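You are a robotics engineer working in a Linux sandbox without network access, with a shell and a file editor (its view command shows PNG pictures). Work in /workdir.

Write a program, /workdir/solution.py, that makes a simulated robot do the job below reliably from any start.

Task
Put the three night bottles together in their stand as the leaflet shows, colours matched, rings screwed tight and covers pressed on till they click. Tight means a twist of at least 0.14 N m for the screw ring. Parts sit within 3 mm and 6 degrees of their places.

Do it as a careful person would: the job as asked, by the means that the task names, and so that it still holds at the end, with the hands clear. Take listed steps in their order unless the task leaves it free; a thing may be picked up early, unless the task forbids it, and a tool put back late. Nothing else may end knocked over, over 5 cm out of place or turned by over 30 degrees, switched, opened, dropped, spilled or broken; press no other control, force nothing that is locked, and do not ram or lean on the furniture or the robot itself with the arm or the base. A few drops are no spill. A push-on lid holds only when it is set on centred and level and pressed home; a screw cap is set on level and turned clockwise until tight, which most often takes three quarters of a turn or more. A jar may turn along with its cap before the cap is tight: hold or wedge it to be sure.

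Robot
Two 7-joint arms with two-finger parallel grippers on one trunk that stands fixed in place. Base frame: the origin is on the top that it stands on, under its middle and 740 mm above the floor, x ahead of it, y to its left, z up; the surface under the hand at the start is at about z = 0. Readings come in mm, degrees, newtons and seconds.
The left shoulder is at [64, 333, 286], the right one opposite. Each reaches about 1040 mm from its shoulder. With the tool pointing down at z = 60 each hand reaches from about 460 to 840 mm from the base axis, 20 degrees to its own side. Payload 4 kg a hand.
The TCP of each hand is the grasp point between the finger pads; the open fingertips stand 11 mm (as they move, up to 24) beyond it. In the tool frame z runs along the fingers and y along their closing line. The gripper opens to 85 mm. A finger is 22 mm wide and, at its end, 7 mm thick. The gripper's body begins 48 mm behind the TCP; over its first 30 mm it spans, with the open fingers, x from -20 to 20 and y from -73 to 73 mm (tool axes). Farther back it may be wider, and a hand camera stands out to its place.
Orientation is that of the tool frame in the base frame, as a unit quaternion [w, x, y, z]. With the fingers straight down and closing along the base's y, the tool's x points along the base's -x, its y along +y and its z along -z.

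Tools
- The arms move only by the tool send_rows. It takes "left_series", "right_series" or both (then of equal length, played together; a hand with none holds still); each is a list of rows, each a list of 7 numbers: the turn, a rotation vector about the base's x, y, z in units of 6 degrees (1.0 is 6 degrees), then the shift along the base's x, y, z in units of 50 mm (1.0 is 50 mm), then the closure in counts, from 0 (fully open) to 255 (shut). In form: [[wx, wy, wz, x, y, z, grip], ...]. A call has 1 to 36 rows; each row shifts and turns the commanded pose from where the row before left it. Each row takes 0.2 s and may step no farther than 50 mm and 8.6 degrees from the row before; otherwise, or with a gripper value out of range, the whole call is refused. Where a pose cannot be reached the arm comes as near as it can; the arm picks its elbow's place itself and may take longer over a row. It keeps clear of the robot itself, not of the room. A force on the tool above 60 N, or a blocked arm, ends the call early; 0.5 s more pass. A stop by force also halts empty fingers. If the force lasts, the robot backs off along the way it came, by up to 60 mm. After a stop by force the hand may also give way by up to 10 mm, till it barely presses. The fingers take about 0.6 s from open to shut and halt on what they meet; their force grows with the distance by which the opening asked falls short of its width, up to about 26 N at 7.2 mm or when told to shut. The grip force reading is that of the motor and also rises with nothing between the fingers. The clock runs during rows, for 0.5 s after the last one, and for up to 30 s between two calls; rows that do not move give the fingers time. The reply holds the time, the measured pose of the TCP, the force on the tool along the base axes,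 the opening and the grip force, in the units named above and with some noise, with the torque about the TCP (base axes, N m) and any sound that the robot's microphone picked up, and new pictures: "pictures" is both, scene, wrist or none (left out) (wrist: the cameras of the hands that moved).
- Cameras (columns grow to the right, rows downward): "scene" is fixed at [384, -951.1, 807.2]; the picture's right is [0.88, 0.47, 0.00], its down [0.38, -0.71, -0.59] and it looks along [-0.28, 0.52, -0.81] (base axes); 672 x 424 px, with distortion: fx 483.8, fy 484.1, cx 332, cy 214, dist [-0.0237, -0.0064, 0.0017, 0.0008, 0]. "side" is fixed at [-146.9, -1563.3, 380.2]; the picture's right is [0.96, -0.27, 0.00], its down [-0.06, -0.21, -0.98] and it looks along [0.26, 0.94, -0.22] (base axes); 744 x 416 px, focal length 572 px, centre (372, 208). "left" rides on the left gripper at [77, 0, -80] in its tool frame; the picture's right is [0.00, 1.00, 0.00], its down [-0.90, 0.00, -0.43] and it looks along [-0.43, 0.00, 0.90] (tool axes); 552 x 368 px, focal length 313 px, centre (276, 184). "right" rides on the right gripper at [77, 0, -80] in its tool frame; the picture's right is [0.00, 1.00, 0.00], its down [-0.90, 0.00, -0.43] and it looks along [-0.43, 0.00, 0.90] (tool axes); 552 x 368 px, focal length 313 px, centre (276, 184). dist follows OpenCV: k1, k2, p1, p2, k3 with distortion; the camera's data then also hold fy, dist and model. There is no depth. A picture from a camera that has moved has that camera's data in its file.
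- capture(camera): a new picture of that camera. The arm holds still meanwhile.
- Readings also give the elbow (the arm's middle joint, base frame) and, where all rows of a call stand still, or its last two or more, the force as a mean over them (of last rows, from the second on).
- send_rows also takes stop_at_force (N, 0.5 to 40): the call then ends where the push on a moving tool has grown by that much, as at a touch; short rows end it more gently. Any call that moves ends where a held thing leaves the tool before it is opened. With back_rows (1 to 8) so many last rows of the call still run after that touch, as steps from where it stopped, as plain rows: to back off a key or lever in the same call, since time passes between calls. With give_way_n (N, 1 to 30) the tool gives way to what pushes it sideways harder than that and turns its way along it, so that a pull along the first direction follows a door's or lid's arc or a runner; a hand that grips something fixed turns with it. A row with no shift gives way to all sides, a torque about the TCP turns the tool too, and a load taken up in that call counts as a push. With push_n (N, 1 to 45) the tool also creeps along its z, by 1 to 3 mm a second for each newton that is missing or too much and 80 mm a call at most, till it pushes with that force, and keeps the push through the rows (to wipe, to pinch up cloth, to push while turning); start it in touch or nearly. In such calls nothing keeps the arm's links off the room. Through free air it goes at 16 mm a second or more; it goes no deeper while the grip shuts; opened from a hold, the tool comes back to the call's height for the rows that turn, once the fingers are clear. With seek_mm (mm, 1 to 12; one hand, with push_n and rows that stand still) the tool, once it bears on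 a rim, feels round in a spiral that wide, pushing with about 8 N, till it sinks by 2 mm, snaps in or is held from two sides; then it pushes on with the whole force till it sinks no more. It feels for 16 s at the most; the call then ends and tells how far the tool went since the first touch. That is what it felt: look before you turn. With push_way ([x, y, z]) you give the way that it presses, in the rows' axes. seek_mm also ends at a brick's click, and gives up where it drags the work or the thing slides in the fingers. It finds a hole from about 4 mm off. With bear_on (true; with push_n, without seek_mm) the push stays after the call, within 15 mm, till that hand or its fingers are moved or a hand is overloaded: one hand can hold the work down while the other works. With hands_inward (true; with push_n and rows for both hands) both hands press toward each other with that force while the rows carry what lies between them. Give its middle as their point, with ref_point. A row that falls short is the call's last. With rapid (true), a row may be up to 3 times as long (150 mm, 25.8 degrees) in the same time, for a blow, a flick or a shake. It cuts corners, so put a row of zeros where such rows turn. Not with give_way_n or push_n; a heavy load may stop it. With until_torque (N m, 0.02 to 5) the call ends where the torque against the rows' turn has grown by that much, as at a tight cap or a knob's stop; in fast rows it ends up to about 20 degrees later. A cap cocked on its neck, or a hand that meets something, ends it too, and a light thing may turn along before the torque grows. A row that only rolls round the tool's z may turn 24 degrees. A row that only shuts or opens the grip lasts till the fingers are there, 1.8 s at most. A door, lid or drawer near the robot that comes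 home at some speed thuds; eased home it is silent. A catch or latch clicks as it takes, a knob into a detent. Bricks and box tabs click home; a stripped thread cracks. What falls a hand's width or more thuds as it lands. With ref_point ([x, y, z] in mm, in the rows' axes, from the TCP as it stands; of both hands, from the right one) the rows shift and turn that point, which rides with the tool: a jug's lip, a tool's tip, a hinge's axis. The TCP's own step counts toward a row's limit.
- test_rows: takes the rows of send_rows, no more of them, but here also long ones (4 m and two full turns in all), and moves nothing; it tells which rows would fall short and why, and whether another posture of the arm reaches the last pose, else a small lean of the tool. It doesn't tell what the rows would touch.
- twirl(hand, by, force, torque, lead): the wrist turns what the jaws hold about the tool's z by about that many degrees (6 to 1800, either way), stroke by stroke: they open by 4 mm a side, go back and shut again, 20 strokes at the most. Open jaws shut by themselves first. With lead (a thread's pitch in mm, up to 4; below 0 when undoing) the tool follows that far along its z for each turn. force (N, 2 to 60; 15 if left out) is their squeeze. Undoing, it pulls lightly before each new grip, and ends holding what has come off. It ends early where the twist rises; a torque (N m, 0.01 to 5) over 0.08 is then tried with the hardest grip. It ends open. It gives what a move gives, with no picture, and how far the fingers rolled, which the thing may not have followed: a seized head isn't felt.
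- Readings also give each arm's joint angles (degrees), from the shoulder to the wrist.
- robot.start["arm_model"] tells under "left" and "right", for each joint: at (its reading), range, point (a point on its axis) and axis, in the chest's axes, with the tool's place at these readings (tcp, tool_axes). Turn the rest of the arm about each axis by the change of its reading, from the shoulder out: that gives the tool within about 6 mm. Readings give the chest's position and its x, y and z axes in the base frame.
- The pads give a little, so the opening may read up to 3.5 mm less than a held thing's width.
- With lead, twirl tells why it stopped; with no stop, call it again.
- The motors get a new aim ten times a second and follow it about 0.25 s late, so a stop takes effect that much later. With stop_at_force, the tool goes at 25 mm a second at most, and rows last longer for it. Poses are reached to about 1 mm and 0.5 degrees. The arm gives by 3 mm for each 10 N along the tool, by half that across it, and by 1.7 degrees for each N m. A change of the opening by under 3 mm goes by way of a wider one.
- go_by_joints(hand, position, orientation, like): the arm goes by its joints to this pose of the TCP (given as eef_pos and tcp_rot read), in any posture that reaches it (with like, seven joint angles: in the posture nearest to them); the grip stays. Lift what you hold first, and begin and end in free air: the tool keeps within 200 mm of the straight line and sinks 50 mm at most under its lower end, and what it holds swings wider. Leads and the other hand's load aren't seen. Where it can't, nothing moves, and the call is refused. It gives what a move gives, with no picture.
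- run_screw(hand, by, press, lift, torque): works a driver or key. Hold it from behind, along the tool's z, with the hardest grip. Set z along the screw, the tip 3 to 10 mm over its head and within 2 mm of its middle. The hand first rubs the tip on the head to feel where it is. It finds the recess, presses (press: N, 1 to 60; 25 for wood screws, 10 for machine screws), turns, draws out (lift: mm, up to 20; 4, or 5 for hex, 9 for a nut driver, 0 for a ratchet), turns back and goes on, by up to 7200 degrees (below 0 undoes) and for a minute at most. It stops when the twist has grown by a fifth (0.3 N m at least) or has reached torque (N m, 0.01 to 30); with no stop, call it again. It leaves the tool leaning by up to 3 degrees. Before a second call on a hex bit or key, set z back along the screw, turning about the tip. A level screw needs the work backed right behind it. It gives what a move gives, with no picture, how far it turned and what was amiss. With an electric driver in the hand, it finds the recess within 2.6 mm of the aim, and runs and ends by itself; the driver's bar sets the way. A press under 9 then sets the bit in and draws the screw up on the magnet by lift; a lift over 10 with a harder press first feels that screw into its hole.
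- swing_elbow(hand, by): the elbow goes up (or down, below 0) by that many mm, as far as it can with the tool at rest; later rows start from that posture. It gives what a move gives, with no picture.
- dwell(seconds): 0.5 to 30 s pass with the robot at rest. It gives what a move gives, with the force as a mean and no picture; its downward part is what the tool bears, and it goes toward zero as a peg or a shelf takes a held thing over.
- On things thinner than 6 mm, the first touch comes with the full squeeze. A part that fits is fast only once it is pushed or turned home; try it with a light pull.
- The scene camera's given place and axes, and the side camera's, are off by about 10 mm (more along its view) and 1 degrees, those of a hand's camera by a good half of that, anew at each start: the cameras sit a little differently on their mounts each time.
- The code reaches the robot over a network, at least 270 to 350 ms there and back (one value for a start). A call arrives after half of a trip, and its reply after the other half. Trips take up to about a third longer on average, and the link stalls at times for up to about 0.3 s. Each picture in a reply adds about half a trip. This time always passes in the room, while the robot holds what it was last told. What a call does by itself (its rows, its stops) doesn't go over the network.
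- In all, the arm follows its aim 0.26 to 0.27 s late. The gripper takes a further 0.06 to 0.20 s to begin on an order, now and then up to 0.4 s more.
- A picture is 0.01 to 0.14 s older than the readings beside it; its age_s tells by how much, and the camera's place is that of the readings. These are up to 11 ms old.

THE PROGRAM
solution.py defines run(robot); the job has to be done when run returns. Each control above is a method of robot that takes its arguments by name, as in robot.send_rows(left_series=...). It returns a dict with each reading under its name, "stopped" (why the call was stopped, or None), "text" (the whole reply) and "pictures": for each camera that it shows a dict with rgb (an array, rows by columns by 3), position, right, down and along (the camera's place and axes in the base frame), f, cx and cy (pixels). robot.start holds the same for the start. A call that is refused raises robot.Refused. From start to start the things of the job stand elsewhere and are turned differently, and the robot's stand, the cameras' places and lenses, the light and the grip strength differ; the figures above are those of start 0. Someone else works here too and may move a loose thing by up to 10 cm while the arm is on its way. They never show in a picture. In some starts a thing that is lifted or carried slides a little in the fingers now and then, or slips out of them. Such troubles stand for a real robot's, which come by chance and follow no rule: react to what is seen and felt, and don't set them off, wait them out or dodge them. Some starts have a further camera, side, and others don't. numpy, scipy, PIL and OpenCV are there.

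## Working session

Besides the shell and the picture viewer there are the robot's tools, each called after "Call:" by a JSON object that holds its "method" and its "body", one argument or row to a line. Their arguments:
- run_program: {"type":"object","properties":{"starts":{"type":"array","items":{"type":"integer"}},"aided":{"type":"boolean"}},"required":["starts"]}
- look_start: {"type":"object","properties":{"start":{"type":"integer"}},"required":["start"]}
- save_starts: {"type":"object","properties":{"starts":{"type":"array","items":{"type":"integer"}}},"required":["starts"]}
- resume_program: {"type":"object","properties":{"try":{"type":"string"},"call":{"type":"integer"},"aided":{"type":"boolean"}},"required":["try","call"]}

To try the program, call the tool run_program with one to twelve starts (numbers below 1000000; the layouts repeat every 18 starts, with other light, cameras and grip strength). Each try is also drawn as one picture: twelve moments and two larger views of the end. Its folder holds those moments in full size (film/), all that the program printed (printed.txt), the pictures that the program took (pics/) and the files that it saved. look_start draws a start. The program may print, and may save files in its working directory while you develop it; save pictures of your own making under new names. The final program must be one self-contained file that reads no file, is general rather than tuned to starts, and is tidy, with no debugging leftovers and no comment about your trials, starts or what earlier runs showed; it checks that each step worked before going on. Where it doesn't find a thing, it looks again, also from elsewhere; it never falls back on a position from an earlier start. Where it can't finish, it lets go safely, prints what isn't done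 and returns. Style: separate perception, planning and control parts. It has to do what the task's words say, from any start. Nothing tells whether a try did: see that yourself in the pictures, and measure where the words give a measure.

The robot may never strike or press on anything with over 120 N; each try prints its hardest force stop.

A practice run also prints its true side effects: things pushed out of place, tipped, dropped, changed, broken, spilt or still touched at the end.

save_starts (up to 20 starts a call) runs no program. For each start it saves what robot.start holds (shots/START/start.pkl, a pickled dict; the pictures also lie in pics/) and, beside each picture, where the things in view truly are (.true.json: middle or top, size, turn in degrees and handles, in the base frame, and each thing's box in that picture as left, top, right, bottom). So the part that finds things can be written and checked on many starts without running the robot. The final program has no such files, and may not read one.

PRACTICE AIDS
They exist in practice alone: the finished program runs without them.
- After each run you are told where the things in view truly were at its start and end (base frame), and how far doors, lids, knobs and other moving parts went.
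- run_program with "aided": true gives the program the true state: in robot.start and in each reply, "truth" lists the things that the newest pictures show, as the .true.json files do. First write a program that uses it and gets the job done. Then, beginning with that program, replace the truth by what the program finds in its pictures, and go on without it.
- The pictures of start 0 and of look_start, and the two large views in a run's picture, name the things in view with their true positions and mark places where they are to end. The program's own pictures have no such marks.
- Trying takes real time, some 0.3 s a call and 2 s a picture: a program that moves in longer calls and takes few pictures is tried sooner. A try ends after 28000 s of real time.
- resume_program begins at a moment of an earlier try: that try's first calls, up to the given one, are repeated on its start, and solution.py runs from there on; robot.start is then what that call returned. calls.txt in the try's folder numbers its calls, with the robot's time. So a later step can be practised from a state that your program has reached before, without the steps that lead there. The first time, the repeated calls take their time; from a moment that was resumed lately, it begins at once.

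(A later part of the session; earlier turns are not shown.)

```bash
cd /workdir && wc -l src/*.py && cat src/a_base.py src/b_parts.py
```

```text
  105 src/a_base.py
  139 src/b_parts.py
  342 src/c_see.py
  159 src/c_tfind.py
  106 src/c_ubench.py
  314 src/d_plan.py
   93 src/e_control.py
  440 src/f_job.py
 1698 total
"""Puts three night bottles together in their stand: bottles, vents, teats, rings, covers.

Lengths are in mm, angles in degrees, forces in N, all in the robot's base frame.
"""
from copy import copy
from dataclasses import dataclass, field
from functools import cached_property
from itertools import combinations, permutations, product

import cv2
import numpy as np
from scipy.spatial.transform import Rotation
from scipy.stats import qmc

UP = np.array([0.0, 0.0, 1.0])


class Trouble(Exception):
    """A step did not work; the message says what was seen or felt."""


# ======================================================================================
# Geometry
# ======================================================================================

def unit(v):
    v = np.asarray(v, float)
    return v / np.maximum(np.linalg.norm(v, axis=-1, keepdims=True), 1e-9)


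def turn(vector):
    """Rotation matrix of a rotation vector given in degrees."""
    return Rotation.from_rotvec(np.asarray(vector, float), degrees=True).as_matrix()


def turn_between(a, b):
    """Rotation vector, in degrees, that takes orientation a to orientation b."""
    return Rotation.from_matrix(b @ a.T).as_rotvec(degrees=True)


def wrap(angle):
    return (angle + 180.0) % 360.0 - 180.0


def heading(azimuth):
    return np.array([np.cos(np.radians(azimuth)), np.sin(np.radians(azimuth)), 0.0])


def azimuth_of(v):
    return float(np.degrees(np.arctan2(v[1], v[0])))


def angle_between(a, b):
    return float(np.degrees(np.arccos(np.clip(unit(a) @ unit(b), -1.0, 1.0))))


def gap(a, b):
    """Distance between two points as seen from above."""
    return float(np.hypot(a[0] - b[0], a[1] - b[1]))


def at_height(point, z):
    return np.array([point[0], point[1], z], float)


def tool_axes(azimuth, lean):
    """Fingers down, the camera on the side of `azimuth` and the wrist leaning that way."""
    out, t = heading(azimuth), np.radians(lean)
    x = np.cos(t) * out - np.sin(t) * UP
    z = -np.sin(t) * out - np.cos(t) * UP
    return np.column_stack([x, np.cross(z, x), z])


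@dataclass
class Pose:
    p: np.ndarray
    R: np.ndarray

    def raised(self, dz):
        return Pose(self.p + dz * UP, self.R)

    def lifted_to(self, z):
        return Pose(at_height(self.p, z), self.R)

    def turned(self, vector, about):
        Q = turn(vector)
        return Pose(about + Q @ (self.p - about), Q @ self.R)

    def to_base(self, points):
        return np.asarray(points, float) @ self.R.T + self.p

    def to_local(self, points):
        return (np.asarray(points, float) - self.p) @ self.R

    def outer(self, pose):
        """A pose given in this frame, in the base frame."""
        return Pose(self.to_base(pose.p), self.R @ pose.R)

    def inner(self, pose):
        """A pose given in the base frame, in this frame."""
        return Pose(self.to_local(pose.p), self.R.T @ pose.R)

    @property
    def azimuth(self):
        return azimuth_of(np.cross(UP, self.R[:, 1]))


# ======================================================================================
# The parts
# ======================================================================================

class Shape:
    """A solid of revolution, given by its section: (radius, height) pairs, anticlockwise.

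    `creases` are the corners of the section that show as lines, and `band` is the pair of
    corners between which a clear part is painted.
    """
    CELL = 0.25

    def __init__(self, name, section, creases=(), band=None):
        self.name, self.creases, self.band = name, creases, band
        self.section = np.array(section, float)
        self.radius, self.height = self.section.max(axis=0)
        self.sides = np.roll(self.section, -1, axis=0) - self.section
        self.normals = unit(self.sides[:, ::-1] * [1, -1])
        self.skin = np.array([r * heading(azimuth) + z * UP for r, z in self.section for azimuth in range(0, 360, 20)])
        margin = 8
        solid = np.zeros((int(self.height / self.CELL) + 2 * margin, 2 * int(self.radius / self.CELL) + 4 * margin), np.uint8)
        middle = solid.shape[1] // 2
        for sign in (1, -1):
            cv2.fillPoly(solid, [np.round(self.section * [sign, 1] / self.CELL + [middle, margin]).astype(np.int32)], 1)
        self.core, self.margin = cv2.erode(solid, np.ones((5, 5), np.uint8))[:, middle:].astype(bool), margin

    @cached_property
    def marks(self):
        """Points that show the shape's colour: (toward the viewer, sideways, along the axis from the middle)."""
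        lengths = np.hypot(*self.sides.T) * (self.section[:, 0] + self.sides[:, 0] / 2 > 0.1)
        angles = np.radians(wrap(137.5 * np.arange(72)))
        if self.band:
            lengths, angles = lengths * (np.arange(len(lengths)) == self.band[0]), 0.4 * angles
        at = np.interp((np.arange(72) + 0.5) / 72 * lengths.sum(), np.append(0, lengths.cumsum()), range(len(lengths) + 1))
        i = at.astype(int)
        r, z = (self.section[i] + (at - i)[:, None] * self.sides[i] - min(1.5, self.height) * self.normals[i]).T
        return np.column_stack([r * np.cos(angles), r * np.sin(angles), z - self.height / 2])

    @cached_property
    def blanks(self):
        """Points just outside the coloured part's outline when it is seen from above, in the axes of `marks`."""
        angles = np.radians(np.arange(-180, 180, 15))
        z = np.interp(np.cos(angles), [-0.3, 0.3], [self.marks[:, 2].max() + 2, self.marks[:, 2].min() - 2])
        return np.column_stack([(self.radius + 4.5) * np.cos(angles), (self.radius + 4.5) * np.sin(angles), z])

    def contains(self, points):
        r = np.minimum(np.hypot(points[..., 0], points[..., 1]) / self.CELL, self.core.shape[1] - 1)
        z = np.clip(points[..., 2] / self.CELL + self.margin, 0, self.core.shape[0] - 1)
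        return self.core[z.astype(int), r.astype(int)]


BOTTLE = Shape("bottle", [(0, 0), (23.5, 0), (26, 2.5), (26, 58.7), (26, 70.2), (26, 74.5), (24, 78.7), (19, 84),
                          (19, 104.8), (15.9, 104.8), (15.9, 84), (0, 84)], creases=(8, 9), band=(3, 4))
VENT = Shape("vent", [(0, 0), (3.6, 0), (3.6, 57.8), (15.2, 70.5), (15.2, 74.5), (18.5, 74.5), (19, 77.3), (9.7, 77.3),
                      (9.2, 86.8), (3.7, 86.8), (3.7, 78), (0, 78)], creases=(8, 9))
TEAT = Shape("teat", [(0, 0), (17.9, 0), (18.3, 2), (14.5, 2.2), (14.5, 8), (14.2, 12.6), (13, 14.7), (7.3, 20.8),
                      (5.1, 23.7), (4.6, 26.9), (5.2, 30), (5.8, 33.1), (4.7, 35.7), (2.8, 37.6), (0, 38)])
RING = Shape("ring", [(19.9, 0), (24.4, 0), (24.7, 10.8), (21.5, 11.5), (21.1, 19.5), (20.2, 20.4), (15.1, 20.4),
                      (15, 17), (19.9, 17)])
COVER = Shape("cover", [(0, 0), (24.4, 0), (23.6, 20), (22.4, 29.8), (19.9, 38.5), (17.5, 43.7), (14.2, 46), (0, 47)])
WELL = Shape("well", [(30.05, 0), (33.8, 0), (33.8, 0.05), (30.05, 0.05)])

COLOURS = ("yellow", "red", "purple")
STAND_SIZE = (270.0, 96.0, 32.0)
WELL_SPACING = 88.0
TRAY_LEVEL = 4.0
STEPS = (BOTTLE, VENT, TEAT, RING, COVER)
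OWN_COLOUR = {VENT: "teal", TEAT: "white"}
SUPPLY_LEVEL = {BOTTLE: TRAY_LEVEL, VENT: 11.0, TEAT: TRAY_LEVEL, RING: TRAY_LEVEL, COVER: TRAY_LEVEL}
PLACED_LEVEL = {BOTTLE: 8.0, VENT: 38.5, TEAT: 115.8, RING: 106.6, COVER: 114.0}  # of each part's foot
TIGHT_RING_LEVEL = 102.0
THREAD_PITCH = 3.5
VENT_DISC = 74.5  # the height on a vent of the face by which it hangs


@dataclass(eq=False)
class Part:
    """A part and where it is: the pose's origin is its foot, the pose's z its axis."""
    shape: Shape
    colour: str
    pose: Pose

    def pieces(self):
        return [self]

    @property
    def axis(self):
        return self.pose.R[:, 2]

    @property
    def middle(self):
        return self.pose.p + self.shape.height / 2 * self.axis

    @property
    def tilt(self):
        return angle_between(self.axis, UP)

    @property
    def skin(self):
        return self.pose.to_base(self.shape.skin)

    def at(self, pose):
        return Part(self.shape, self.colour, pose)

    def hides(self, points, eye):
        """Which of the points lie behind this part, seen from `eye`."""
        depths = np.linalg.norm(self.middle - eye) + np.arange(-0.6, 0.6, 0.03) * max(self.shape.height, 50)
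        on_the_way = eye + depths[:, None, None] * unit(points - eye)
        nearer = depths[:, None] < np.linalg.norm(points - eye, axis=1)
        return (self.shape.contains(self.pose.to_local(on_the_way)) & nearer).any(axis=0)

    def __str__(self):
        return f"{self.colour} {self.shape.name}" if self.colour in COLOURS else self.shape.name


@dataclass(eq=False)
class Stand:
    """The stand: the pose's origin is the middle of its top, the pose's x runs along its wells."""
    colours: tuple
    pose: Pose

    def pieces(self):
        return [Part(WELL, colour, Pose(self.well(colour), self.pose.R)) for colour in self.colours]

    def well(self, colour):
        return self.pose.to_base([(self.colours.index(colour) - 1) * WELL_SPACING, 0, 0])

    @property
    def middle(self):
        return self.pose.p


def standing(foot, axis=UP):
    """The pose of a part with this foot and axis."""
    axis = unit(axis)
    x = unit(np.cross([0, 1, 0] if abs(axis[1]) < 0.9 else [1, 0, 0], axis))
    return Pose(np.asarray(foot, float), np.column_stack([x, np.cross(axis, x), axis]))
```

```bash
cd /workdir && cat src/c_see.py
```

```text
# ======================================================================================
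# Perception: cameras and pictures
# ======================================================================================

GREEN_SIGN = {"yellow": 1, "teal": 1, "red": -1, "purple": -1}
DIRECTIONS = 8
ALL_HEIGHTS = (-np.inf, np.inf)


class Eye:
    """A hand camera: how it sits on the hand, the mix of its channels that cancels grey and wood,
    and how warm and bright white looks to it."""

    def __init__(self, picture, tool):
        self.mount = tool.inner(self.stated_pose(picture))
        self.shift, self.twist = np.zeros(3), np.eye(3)
        self.green = np.array([-0.357, 0.812, -0.462])
        self.white_warmth, self.white_brightness = 0.0, 700.0
        self.balance(picture)

    @staticmethod
    def stated_pose(picture):
        u, _, v = np.linalg.svd(np.column_stack([picture["right"], picture["down"], picture["along"]]))
        return Pose(np.array(picture["position"], float), u @ v)

    def balance(self, picture):
        pixels = cv2.resize(np.asarray(picture["rgb"]), None, fx=0.25, fy=0.25, interpolation=cv2.INTER_AREA)
        pixels = pixels.reshape(-1, 3).astype(float)
        pixels = pixels[(pixels.max(axis=1) > 50) & (pixels.max(axis=1) < 245)]
        pixels /= pixels.sum(axis=1, keepdims=True)
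        for width in (0.02, 0.015, 0.01, 0.01, 0.01):
            weights = np.exp(-(pixels @ self.green / width) ** 2)
            scatter = (pixels * weights[:, None]).T @ pixels + 0.2 * (np.eye(3) - np.outer(self.green, self.green))
            green = np.linalg.eigh(scatter)[1][:, 0]
            self.green = green * np.sign(green[1])

    def take_white(self, view, points):
        x, y = np.rint(view.project(points[view.shows(points)])).astype(int).T
        self.white_warmth, self.white_brightness = np.median(view.warmth[y, x]), np.median(view.brightness[y, x])


class View:
    """One picture of a hand camera; `held` is the part in the fingers, once it has been measured."""

    def __init__(self, picture, eye, width):
        self.eye, self.width, self.stated, self.held = eye, width, Eye.stated_pose(picture), None
        R = self.stated.R @ eye.mount.R.T
        self.tool = Pose(self.stated.p - R @ eye.mount.p, R)
        self.focal = np.array([picture["f"], picture.get("fy", picture["f"])], float)
        self.centre = np.array([picture["cx"], picture["cy"]], float) - 0.5
        self.distortion = np.array(picture.get("dist", np.zeros(5)), float)
        self.rgb = cv2.GaussianBlur(np.asarray(picture["rgb"], np.float32), (0, 0), 0.7)
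        self.size = np.array(self.rgb.shape[1::-1])
        self.green = cv2.GaussianBlur(self.rgb @ eye.green.astype(np.float32), (0, 0), 0.5)
        self.brightness = self.rgb.sum(axis=2) + 25
        self.warmth = (self.rgb[..., 0] - self.rgb[..., 2]) / self.brightness

    @property
    def camera(self):
        return self.stated.outer(Pose(self.eye.shift, self.eye.twist))

    def project(self, points):
        local = self.camera.to_local(points)
        depth = np.maximum(local[..., 2], 1.0)
        x, y = np.clip(local[..., 0] / depth, -1.6, 1.6), np.clip(local[..., 1] / depth, -1.6, 1.6)
        k1, k2, p1, p2, k3 = self.distortion
        r2 = x * x + y * y
        scale = 1 + r2 * (k1 + r2 * (k2 + r2 * k3))
        bent = [x * scale + 2 * p1 * x * y + p2 * (r2 + 2 * x * x), y * scale + p1 * (r2 + 2 * y * y) + 2 * p2 * x * y]
        return np.stack(bent, axis=-1) * self.focal + self.centre

    def on_level(self, pixels, z):
        """The points at height z that these pixels show."""
        flat = cv2.undistortPoints(((pixels - self.centre) / self.focal).reshape(-1, 1, 2), np.eye(3), self.distortion)
        rays = np.column_stack([flat[:, 0], np.ones(len(flat))]) @ self.camera.R.T
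        return self.camera.p + rays * ((z - self.camera.p[2]) / np.minimum(rays[:, 2], -1e-3))[:, None]

    def shows(self, points, border=3):
        """Which points are in the picture and not behind the fingers."""
        pixels = self.project(points)
        seen = np.all((pixels > border) & (pixels < self.size - 1 - border), axis=-1)
        origin, tip, half = self.tool.to_local(self.camera.p), finger_reach(self.width), self.width / 2
        rays = self.tool.to_local(points) - origin
        rays[np.abs(rays) < 1e-6] = 1e-6
        for low, high in (((-12, half + 0.3, tip - 38), (12, half + 9, tip + 1)),
                          ((-15, half + 6, -60), (15, half + 22, tip - 16)),
                          ((-21, half + 2, -75), (21, 76, tip - 33))):
            for side in (1, -1):
                a, b = (np.multiply(low, (1, side, 1)) - origin) / rays, (np.multiply(high, (1, side, 1)) - origin) / rays
                enter, leave = np.minimum(a, b).max(axis=-1), np.maximum(a, b).min(axis=-1)
                seen &= ~((enter < leave) & (enter < 1) & (leave > 0))
        return seen

    def mask(self, colour, known=(), thin=False):
        """The pixels that have a colour, less those where known parts of that colour are.

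        With `thin`, local contrast is raised first, for lines that the lens has washed out.
        """
        warmth, green = self.warmth - self.eye.white_warmth, self.green / self.brightness
        if thin:
            warmth, green = (3.5 * layer - 2.5 * cv2.blur(layer, (9, 9)) for layer in (warmth, green))
        plain = (np.abs(green) < 0.02) & (self.brightness > 0.3 * self.eye.white_brightness)
        mask = {"yellow": (green > 0.022 + 0.05 * warmth) & (warmth > 0.04),
                "teal": (green > 0.028) & (warmth < -0.05),
                "red": (green < -0.028) & (warmth > 0.03),
                "purple": (green < -0.032) & (warmth <= 0.03),
                "white": plain & (warmth > -0.018) & (warmth < 0.065),
                "wood": plain & (warmth > 0.09)}[colour].astype(np.uint8)
        for part in known:
            if part.colour == colour or (colour == "white" and part.shape is BOTTLE):
                hull = cv2.convexHull(np.rint(self.project(part.skin)).astype(np.int32))
                cv2.polylines(cv2.fillConvexPoly(mask, hull, 0), [hull], True, 0, 5)
        return mask

    @cached_property
    def edge_maps(self):
        """Edge strength near each pixel by direction: plain edges first, then those of green against magenta."""
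        dx, dy = (cv2.Sobel(np.dstack([self.rgb, self.green]), -1, *order) / 8 for order in ((1, 0), (0, 1)))
        plain, signed = [], []
        for angle in np.arange(DIRECTIONS) * np.pi / DIRECTIONS:
            slope = np.float32(np.cos(angle)) * dx + np.float32(np.sin(angle)) * dy
            plain.append(plain_strength(slope[..., :3]))
            signed.append(slope[..., 3])
        maps = plain + [colour_strength(-s) for s in signed] + [colour_strength(s) for s in signed]
        return np.stack([cv2.blur(cv2.dilate((255 * m).astype(np.uint8), np.ones((3, 3))), (3, 3)) for m in maps])


def plain_strength(slope):
    size = np.sum(slope * slope, axis=-1)
    return size / (size + 7.0 ** 2)


def colour_strength(slope):
    size = np.maximum(slope, 0) ** 2
    return size / (size + 2.2 ** 2)


# ======================================================================================
# Perception: fitting shapes to edges
# ======================================================================================

@dataclass
class Contour:
    """Points on the edges of a thing as a view should show them."""
    points: np.ndarray   # in the base frame
    pixels: np.ndarray
    normals: np.ndarray  # across the edge in the picture, outward
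    pulls: np.ndarray    # pixels along the normal for each mm that the point moves
    signs: np.ndarray    # the sign of the green channel inside the edge; 0 for a plain edge

    def __len__(self):
        return len(self.points)


def edges_of(shape, eye, spacing):
    """The edges of a shape seen from `eye`, all in its own frame: points, outward directions, and
    which of them part the shape's colour from what lies behind it."""
    distance, bearing = max(np.hypot(eye[0], eye[1]), 1e-6), np.arctan2(eye[1], eye[0])
    rows = []
    for i, ((r, z), side, normal) in enumerate(zip(shape.section, shape.sides, shape.normals)):
        banded = shape.band is not None and i == shape.band[0]
        if abs(normal[0]) > 1e-6 and r + side[0] / 2 > 0.1:
            cosine = (r - normal[1] * (eye[2] - z) / normal[0]) / distance
            if abs(cosine) < 1 and normal[0] > 0:
                count = int(np.ceil(np.hypot(*side) * distance / np.linalg.norm(eye) / spacing))
                along = np.repeat((np.arange(count) + 0.5) / count, 2)
                angles = np.tile([1.0, -1.0], count) * np.arccos(cosine)
                rows.append(np.column_stack([r + along * side[0], z + along * side[1], angles, np.tile(
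                    [*normal, side[0], 0, side[1], banded, 0], (2 * count, 1))]))
        if r < 0.1:
            continue
        count = int(np.ceil(2 * np.pi * r / spacing))
        angles = (np.arange(count) + 0.5) * 2 * np.pi / count
        before = shape.normals[i - 1]
        faces = [n[0] * (distance * np.cos(angles) - r) + n[1] * (eye[2] - z) > 0 for n in (before, normal)]
        painted = shape.band is not None and i in shape.band
        if painted:
            keep, outward = faces[0], (0, -1 if banded else 1)
        elif before[0] * normal[1] - before[1] * normal[0] > 0:
            keep, outward = faces[0] | faces[1] if i in shape.creases else faces[0] ^ faces[1], before + normal
        else:
            continue
        rows.append(np.column_stack([np.tile([r, z], (count, 1)), angles, np.tile([*outward, 0, 1, 0, painted], (count, 1)),
                                     faces[0] & faces[1]])[keep])
    r, z, angles, out_r, out_z, run_r, run_round, run_z, painted, inner = np.vstack(rows).T
    radial = np.column_stack([np.cos(angles + bearing), np.sin(angles + bearing), np.zeros(len(r))])
    points = r[:, None] * radial + z[:, None] * UP
    sight = unit(eye - points)
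    tangents = run_r[:, None] * radial + run_round[:, None] * np.cross(UP, radial) + run_z[:, None] * UP
    across = unit(np.cross(tangents, sight))
    across *= np.sign(np.sum(across * (out_r[:, None] * radial + out_z[:, None] * UP), axis=1))[:, None]
    steps = np.arange(1.0, np.hypot(2 * shape.radius, shape.height), 1.5)[:, None, None]
    visible = ~shape.contains(points + steps * sight).any(axis=0)
    if shape.band is None:
        painted = ~shape.contains(points - steps * sight).any(axis=0) & (inner == 0)
    return points[visible], across[visible], painted.astype(bool)[visible]


def contour_of(thing, view, heights=ALL_HEIGHTS):
    """The contour of a part or of the stand in a view, as far as it lies between two heights."""
    camera, found = view.camera, []
    for part in thing.pieces():
        spacing = 3.0 * max(np.linalg.norm(part.middle - camera.p), 60) / view.focal[0]
        points, across, painted = edges_of(part.shape, part.pose.to_local(camera.p), spacing)
        found.append((part.pose.to_base(points), across @ part.pose.R.T, painted * GREEN_SIGN.get(part.colour, 0)))
    points, across, signs = (np.concatenate(column) for column in zip(*found))
    keep = view.shows(points) & (points[:, 2] > heights[0]) & (points[:, 2] < heights[1])
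    if view.held is not None:
        keep &= ~view.held.hides(points, camera.p)
    points, across, signs = points[keep], across[keep], signs[keep]
    pixels = view.project(points)
    tangents = unit(view.project(points + 0.1 * unit(np.cross(across, points - camera.p))) - pixels)
    step = (view.project(points + 0.1 * across) - pixels) / 0.1
    step -= tangents * np.sum(step * tangents, axis=1, keepdims=True)
    return Contour(points, pixels, unit(step), across * np.linalg.norm(step, axis=1, keepdims=True), signs)


def measure(contour, view, reach):
    """For each point of a contour: how many pixels out its edge lies, and how clear that edge is."""
    offsets = np.arange(-2 * reach - 1.5, 2 * reach + 1.6, 0.5)
    at = (contour.pixels[:, None] + offsets[:, None] * contour.normals[:, None]).astype(np.float32)
    rgb, green = (cv2.remap(image, at[..., 0], at[..., 1], cv2.INTER_LINEAR, borderMode=cv2.BORDER_REPLICATE)
                  for image in (view.rgb, view.green))
    plain, coloured = rgb[:, 2:] - rgb[:, :-2], (green[:, :-2] - green[:, 2:]) * contour.signs[:, None]
    is_plain = contour.signs[:, None] == 0
    slope = np.where(is_plain, np.linalg.norm(plain, axis=2), coloured)
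    strength = np.where(is_plain, plain_strength(plain), colour_strength(coloured))[:, 1:-1]
    before, here, after, offsets = slope[:, :-2], slope[:, 1:-1], slope[:, 2:], offsets[2:-2]
    merit = ((here >= before) & (here > after)) * strength * np.sqrt(np.abs(here)) * np.exp(-0.5 * (offsets / reach) ** 2)
    pick = np.arange(len(contour)), merit.argmax(axis=1)
    fine = 0.25 * (after[pick] - before[pick]) / np.maximum(2 * here[pick] - before[pick] - after[pick], 1e-6)
    return offsets[pick[1]] + np.clip(fine, -0.25, 0.25), strength[pick] * (merit[pick] > 0)


@dataclass
class Freedom:
    """How far a thing may be from where it is taken to be, as shifts along and turns about `axes`,
    and the heights between which it can be seen."""
    shift: tuple
    twist: tuple = (0, 0, 0)
    axes: np.ndarray = field(default_factory=lambda: np.eye(3))
    heights: tuple = ALL_HEIGHTS

    @property
    def spread(self):
        return np.array([*self.shift, *self.twist], float)


def levers(points, pulls, pivot, axes):
    """Pixels along the normals for each mm of shift and each degree of turn about the pivot."""
    return np.hstack([pulls @ axes, np.radians(np.cross(points - pivot, pulls)) @ axes])


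def displace(thing, change, axes):
    pose = thing.pose.turned(axes @ change[3:], thing.middle)
    thing.pose = Pose(pose.p + axes @ change[:3], pose.R)


def refine(things, views, freedoms, reaches=(3, 2, 1.3, 1, 1), calibrate=False):
    """Move the things, and with `calibrate` the camera on its mount, till their edges meet those in the views."""
    spread = np.concatenate([f.spread for f in freedoms] + [np.array([6, 6, 6, 1, 1, 1]) * calibrate])
    total, eye = np.zeros(len(spread)), views[0].eye
    for reach in reaches:
        blocks = []
        for (i, thing), view in product(enumerate(things), views):
            contour = contour_of(thing, view, freedoms[i].heights)
            if len(contour) < 6:
                continue
            offsets, clarity = measure(contour, view, reach)
            rows = np.zeros((len(contour), len(spread)))
            rows[:, 6 * i:6 * i + 6] = levers(contour.points, contour.pulls, thing.middle, freedoms[i].axes)
            rows[:, -6:] = -levers(contour.points, contour.pulls, view.camera.p, view.camera.R)
            blocks.append((rows * spread, offsets, clarity * np.where(contour.signs == 0, 0.5, 1.0)))
        if not blocks:
            return
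        rows, offsets, clarity = (np.concatenate(column) for column in zip(*blocks))
        step = np.zeros(len(spread))
        for scale in (reach, 0.7 * reach, 0.5 * reach):
            weights = clarity / (1 + ((offsets - rows @ step) / scale) ** 2) ** 2
            step = np.linalg.solve((rows.T * weights) @ rows + np.eye(len(spread)), rows.T @ (weights * offsets) - total)
        total += step
        change = (step * spread).reshape(-1, 6)
        for thing, freedom, part in zip(things, freedoms, change):
            displace(thing, part, freedom.axes)
        eye.shift, eye.twist = eye.shift + eye.twist @ change[-1, :3], eye.twist @ turn(change[-1, 3:])


def support(thing, views, heights=ALL_HEIGHTS):
    """The share of a thing's outline that the views confirm, from 0 to 1."""
    votes, count = 0.0, 0.0
    for view in views:
        contour = contour_of(thing, view, heights)
        if len(contour) >= 6:
            offsets, clarity = measure(contour, view, 1.0)
            weights = np.where(contour.signs == 0, 0.3 if contour.signs.any() else 1.0, 1.0)
            votes += np.sum(weights * clarity * np.exp(-(offsets / 1.2) ** 4))
            count += weights.sum()
    return votes / count if count > 6 else 0.0


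def guesses(thing, view, freedom, count):
    """The likeliest changes of a thing's pose within its freedom, by the edges in one view."""
    contour = contour_of(thing, view, freedom.heights)
    if len(contour) < 6:
        return []
    changes = (2 * qmc.Halton(6, scramble=False).random(4000) - 1) * freedom.spread
    changes[0] = 0
    every = slice(None, None, max(1, len(contour) // 100))
    points, pixels, normals, signs = (a[every] for a in (contour.points, contour.pixels, contour.normals, contour.signs))
    motions = [np.tile(axis, (len(points), 1)) for axis in freedom.axes.T]
    motions += [np.radians(np.cross(axis, points - thing.middle)) for axis in freedom.axes.T]
    flow = np.stack([view.project(points + motion) - pixels for motion in motions])
    at = np.clip(np.rint(pixels + np.tensordot(changes, flow, 1)).astype(int), 0, view.size - 1)
    inward = normals * np.where(signs == 0, 1, signs)[:, None]
    direction = np.rint(np.arctan2(inward[:, 1], inward[:, 0]) * DIRECTIONS / np.pi).astype(int)
    layer = np.where(signs == 0, direction % DIRECTIONS, DIRECTIONS + direction % (2 * DIRECTIONS))
    scores = view.edge_maps[layer, at[..., 1], at[..., 0]] @ np.where(signs == 0, 0.4, 1.0)
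    best = []
    for _ in range(count):
        i = scores.argmax()
        best.append(changes[i])
        scores[np.abs(at - at[i]).mean(axis=(1, 2)) < 2.0] = -1
    return best


def track(thing, views, freedom, tries=3):
    """Fit a thing near where it is taken to be; gives its best pose and that pose's support."""
    results = []
    for change in [np.zeros(6)] + guesses(thing, views[-1], freedom, tries):
        trial = copy(thing)
        displace(trial, change, freedom.axes)
        refine([trial], views, [freedom])
        results.append((trial.pose, support(trial, views, freedom.heights)))
    return max(results, key=lambda result: result[1])


def follow(thing, views, usual, utmost):
    """Fit a thing within its usual freedom, or within its utmost where that fits clearly better."""
    near, far = track(thing, views, usual, 1), track(thing, views, utmost, 4)
    return far if far[1] > near[1] + 0.05 else near
```

```bash
cd /workdir && cat src/c_tfind.py src/c_ubench.py
```

```text
# ======================================================================================
# Perception: finding things
# ======================================================================================

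def likeness(shape, middles, axes, view, mask, lowest=0.0):
    """How well a colour mask matches the shape, above `lowest` on its axis, in each of many poses."""
    sight = unit(view.camera.p - middles)
    side = unit(np.cross(axes, sight + 1e-6))
    near = np.cross(side, axes)
    soft = cv2.blur(mask.astype(np.float32), (3, 3))

    def share(spots, toward):
        spots = np.column_stack([spots[:, :2], np.maximum(spots[:, 2], lowest - shape.height / 2)])
        at = np.rint(view.project(middles[:, None] + spots @ np.stack([toward, side, axes], axis=1))).astype(int)
        inside = np.all((at >= 0) & (at < view.size), axis=-1)
        at = np.clip(at, 0, view.size - 1)
        return (soft[at[..., 1], at[..., 0]] * inside).mean(axis=1)

    marks = shape.marks[shape.marks[:, 2] + shape.height / 2 > lowest - 1]
    return share(marks, near) - share(shape.blanks, near * np.sign(np.sum(sight * axes, axis=1, keepdims=True)))


def peaks(scores, points, spacing, least, most):
    """Indices of the best scores, with their points at least `spacing` apart."""
    scores, found = scores.copy(), []
    while len(found) < most and scores.max() > least:
        found.append(scores.argmax())
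        scores[np.linalg.norm(points - points[found[-1]], axis=1) < spacing] = -1
    return found


def showing(part, views):
    return [view for view in views if view.shows(part.skin).mean() > 0.8]


def credit(part, views, known=(), heights=ALL_HEIGHTS):
    """How sure the views make it that the part is there: by its edges and by its colour, from 0 to 1."""
    lowest = max(heights[0] - part.pose.p[2], 0.0)
    colour = [likeness(part.shape, part.middle[None], part.axis[None], view,
                       view.mask(part.colour, known, part.shape is WELL), lowest)[0] for view in views]
    return np.sqrt(support(part, views, heights) * max(np.mean(colour), 0.0)) if views else 0.0


def upright_parts(shape, colour, views, level, known=(), heights=ALL_HEIGHTS):
    """Parts of one kind that stand with their foot near a level, as (credit, part) pairs."""
    found, lowest = [], max(heights[0] - level, 0.0)
    painted = level + np.maximum(shape.marks[:, 2] + shape.height / 2, lowest).mean()
    for view in views:
        mask = view.mask(colour, known, shape is WELL)
        size = shape.radius * view.focal[0] / max(view.camera.p[2] - painted, 80)
        stride = max(2, int(size / 10))
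        busy = cv2.blur(mask.astype(np.float32), (2 * int(size) + 1,) * 2)[::stride, ::stride]
        pixels = np.argwhere((busy > 0.03) & (busy < 0.97))[:, ::-1] * stride
        if not len(pixels):
            continue
        middles = view.on_level(pixels, painted) + (level + shape.height / 2 - painted) * UP
        scores = likeness(shape, middles, np.tile(UP, (len(middles), 1)), view, mask, lowest)
        for i in peaks(scores, middles, shape.radius, 0.4, 5):
            part = Part(shape, colour, standing(at_height(middles[i], level)))
            if all(gap(part.middle, other.middle) > 8 for sure, other in found if sure > 0.6):
                part.pose = track(part, [view], Freedom((8, 8, 0), heights=heights), 2)[0]
                seen = showing(part, views)
                if len(seen) > 1:
                    refine([part], seen, [Freedom((3, 3, 2), heights=heights)])
                found.append((credit(part, seen, known, heights), part))
    return found


def find_stand(views):
    """The stand, by the three coloured rims of its wells; None where no view shows them."""
    best, most = None, 0.0
    for view in views:
        rims = [[(sure, part) for sure, part in upright_parts(WELL, colour, [view], STAND_SIZE[2]) if sure > 0.3]
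                for colour in COLOURS]
        for trio in product(*rims):
            for first, middle, last in permutations(part for _, part in trio):
                a, b, c = first.pose.p, middle.pose.p, last.pose.p
                sure = sum(sure for sure, _ in trio) - np.linalg.norm(view.project(b) / view.size - 0.5)
                if abs(gap(a, c) / 2 - WELL_SPACING) < 10 and gap((a + c) / 2, b) < 8 and sure > most:
                    pose = Pose((a + b + c) / 3, turn([0, 0, azimuth_of(c - a)]))
                    best, most = Stand((first.colour, middle.colour, last.colour), pose), sure
    return best


def calibrate(stand, views):
    """Find how the camera sits on the hand, from views of the stand from several sides; tells if it worked."""
    refine([stand], views, [Freedom((5, 5, 0), (0, 0, 2))], reaches=(8, 6, 4, 3, 2, 1.3, 1, 1), calibrate=True)
    top = stand.pose.to_base([(x, y, 0) for x in range(-120, 121, 8) for y in (-41, 41)])
    views[0].eye.take_white(views[0], top)
    return min(support(stand, [view]) for view in views) > 0.45


def fallen_parts(shape, colour, views, known, allowed):
    """Likely poses of a part that may lie any way round, at places that `allowed` accepts; the best first."""
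    masks = [cv2.morphologyEx(view.mask(colour, known), cv2.MORPH_OPEN, np.ones((3, 3))) for view in views]
    dice, seeds = np.random.default_rng(0), [np.zeros((0, 3))]
    for view, mask in zip(views, masks):
        pixels = np.argwhere(mask & (cv2.blur(mask.astype(np.float32), (61, 61)) < 0.9))[:, ::-1]
        if len(pixels) > 20:
            seeds.append(view.on_level(dice.choice(pixels, 4000), 10 + 150 * dice.random(4000) ** 3))
    seeds = np.vstack(seeds)
    seeds = seeds[allowed(seeds)]
    if not len(seeds):
        return []

    def rate(middles, axes):
        inside = np.array([view.shows(middles, 25) for view in views])
        scores = np.array([likeness(shape, middles, axes, view, mask) for view, mask in zip(views, masks)])
        above_ground = middles[:, 2] > shape.height / 2 * np.abs(axes[:, 2]) - 4
        return (scores * inside).sum(axis=0) / (inside.sum(axis=0) + 0.2) * above_ground * allowed(middles)

    axes = unit(dice.normal(size=seeds.shape))
    middles = seeds - axes * dice.choice(shape.marks[:, 2], (len(seeds), 1)) + dice.normal(0, shape.radius / 2, seeds.shape)
    for spread, keep in ((6.0, 60), (4.0, 40), (2.5, 24), (1.5, 16), (1.0, 8)):
        best = peaks(rate(middles, axes), np.hstack([middles, 25 * axes]), 14, 0.15, keep)
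        middles, axes = (np.repeat(values[best], 60, axis=0) for values in (middles, axes))
        if not best:
            return []
        jolt = spread * (np.arange(len(axes)) % 60 > 0)[:, None]
        middles = middles + jolt * dice.normal(size=axes.shape)
        axes = unit(axes + 0.035 * jolt * dice.normal(size=axes.shape))
    best = peaks(rate(middles, axes), np.hstack([middles, 25 * axes]), 14, 0.3, 8)
    return [Part(shape, colour, standing(middles[i] - shape.height / 2 * axes[i], axes[i])) for i in best]


def pin_down(guessed, views, known):
    """The best fit to close views that starts from any of these guesses or their reverse: (credit, part)."""
    results = [(0.0, None)]
    for guess, sign in product(guessed, (1, -1)):
        pivot = guess.middle + guess.shape.marks[:, 2].mean() * guess.axis
        part = Part(guess.shape, guess.colour, standing(pivot + sign * (guess.pose.p - pivot), sign * guess.axis))
        seen = showing(part, views)
        if len(seen) > 1:
            for _ in range(2):
                part.pose = track(part, seen, Freedom((4, 4, 4), (12, 12, 0), part.pose.R), 1)[0]
            results.append((credit(part, seen, known), part))
    return max(results, key=lambda result: result[0])


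def leaflet_edge(views, beyond):
    """The right and the left end of the lower edge of the white sheet that stands beyond x = `beyond`, or None."""
    points = []
    for view in views:
        sheet = cv2.morphologyEx(view.mask("white") & (view.brightness > 0.55 * view.eye.white_brightness),
                                 cv2.MORPH_OPEN, np.ones((5, 5)))
        count, labels, stats, _ = cv2.connectedComponentsWithStats(sheet)
        for label in np.flatnonzero(stats[1:, cv2.CC_STAT_AREA] > 1500) + 1:
            ground = view.on_level(np.argwhere(labels == label)[::3, ::-1], 0.0)
            if ground[:, 0].min() > beyond:
                points.append(ground[ground[:, 0] < ground[:, 0].min() + 200, :2])
    if not points:
        return None
    hull = cv2.approxPolyDP(cv2.convexHull(np.vstack(points).astype(np.float32)), 6.0, True)[:, 0]
    left, right = max(zip(hull, np.roll(hull, -1, axis=0)), key=lambda ends: ends[0][1] - ends[1][1])
    way, offsets = unit(left - right), np.vstack(points) - right
    along = (offsets @ way)[offsets @ [way[1], -way[0]] < 25]
    return [at_height(right + end * way, 0.0) for end in (along.min(), along.max())]


# ======================================================================================
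# Perception: what is on the counter
# ======================================================================================

class Bench:
    """The stand with what has been put in it, the loose parts, and what else stands about."""
    FAR_WALL = 485.0

    def __init__(self, stand):
        self.stand, self.stacks, self.loose = stand, {colour: [] for colour in stand.colours}, []
        self.rack, self.leaflet, self.bare_spots = None, None, np.zeros((0, 3))

    @property
    def placed(self):
        return [part for stack in self.stacks.values() for part in stack]

    def known(self, but=None):
        return [part for part in self.stand.pieces() + self.placed + self.loose if part is not but]

    def unaccounted(self):
        """The shape and colour of each part that is neither in its place nor known to lie loose."""
        wanted = [(shape, OWN_COLOUR.get(shape, colour)) for shape in STEPS for colour in self.stand.colours]
        for part in self.placed + self.loose:
            wanted.remove((part.shape, part.colour))
        return wanted

    def foot_for(self, shape, colour):
        stack = self.stacks[colour]
        return at_height(stack[0].pose.p if stack else self.stand.well(colour), PLACED_LEVEL[shape])

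    def on_stand(self, point):
        return bool(np.all(np.abs(self.stand.pose.to_local(point)[:2]) < np.array(STAND_SIZE[:2]) / 2))

    def heights(self, part):
        """The heights between which a part shows."""
        if part.shape is VENT and part.tilt < 20:
            return part.pose.p[2] + VENT_DISC - 0.5, np.inf
        if part.shape is BOTTLE and self.on_stand(part.pose.p):
            covered = part in self.placed and len(self.stacks[part.colour]) > 1
            return STAND_SIZE[2] + 1, 98.0 if covered else np.inf
        return ALL_HEIGHTS

    def within_reach(self, points):
        """Which points lie over the counter and not on or behind the leaflet."""
        free = (points[:, 0] > -60) & (points[:, 0] < self.FAR_WALL + 40)
        if self.leaflet is not None:
            a, b = self.leaflet
            along, behind = (points - a) @ unit(b - a), (points - a) @ np.cross(unit(b - a), UP)
            free &= (behind < 0) | (along < -10) | (along > gap(a, b) + 10)
        return free

    def move_stand(self, pose):
        for part in self.placed:
            part.pose = pose.outer(self.stand.pose.inner(part.pose))
        self.stand.pose = pose

    def find_stand(self, views):
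        """Make sure where the stand is now; tells if the views show it."""
        stand = find_stand(views)
        if stand is None or stand.colours not in (self.stand.colours, self.stand.colours[::-1]):
            return False
        if stand.colours != self.stand.colours:
            stand = Stand(self.stand.colours, stand.pose.turned([0, 0, 180], stand.middle))
        refine([stand], views, [Freedom((5, 5, 0), (0, 0, 2))])
        if max(gap(stand.well(colour), self.stand.well(colour)) for colour in stand.colours) > 2.5:
            self.move_stand(stand.pose)
        return True

    def take_stock(self, views, disturbed):
        """Find all upright loose parts anew; after a mishap also those that stand on the stand."""
        self.loose, candidates = [], []
        for shape, colour in dict.fromkeys(self.unaccounted()):
            for level in (SUPPLY_LEVEL[shape], PLACED_LEVEL[shape])[:1 + disturbed]:
                on_top = level == PLACED_LEVEL[shape]
                heights = self.heights(Part(shape, colour, standing([*self.stand.middle[:2], level]))) \
                    if on_top or shape is VENT else ALL_HEIGHTS
                candidates += [(sure, part) for sure, part in upright_parts(shape, colour, views, level, self.known(), heights)
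                               if self.on_stand(part.middle) == on_top]
        for sure, part in sorted(candidates, key=lambda pair: -pair[0]):
            apart = all(gap(part.middle, other.middle) > 28 for other in self.loose if other.colour == part.colour)
            if sure > 0.56 + 0.12 * (part.shape is TEAT) and apart and self.within_reach(part.middle[None])[0] \
                    and (part.shape, part.colour) in self.unaccounted():
                self.loose.append(part)
        self.note_rack()
        self.note_bare_spots(views)

    def note_rack(self):
        """The rack, by the vents that hang in it."""
        feet = sorted((part.pose.p for part in self.loose if part.shape is VENT and not self.on_stand(part.middle)),
                      key=lambda foot: foot[1])
        if len(feet) == 3:
            top = feet[0][2] + VENT_DISC - 8
            self.rack = (at_height((feet[0] + feet[2]) / 2, top / 2), turn([0, 0, azimuth_of(feet[2] - feet[0])]),
                         (gap(feet[0], feet[2]) + 80, 56, top))

    def note_bare_spots(self, views):
        """Places with nothing but counter for some way round."""
        spots = np.array([(x, self.stand.middle[1] + y, 0.0) for x in range(120, 420, 25) for y in range(-475, 476, 25)])
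        circles = spots[:, None] + [r * heading(azimuth) for r in (15, 35, 55) for azimuth in range(0, 360, 20)]
        bare = np.zeros(circles.shape[:2], bool)
        for view in views:
            x, y = np.moveaxis(np.clip(np.rint(view.project(circles)).astype(int), 0, view.size - 1), 2, 0)
            bare |= view.shows(circles) & (view.mask("wood")[y, x] > 0)
        self.bare_spots = spots[bare.mean(axis=1) > 0.98]
```

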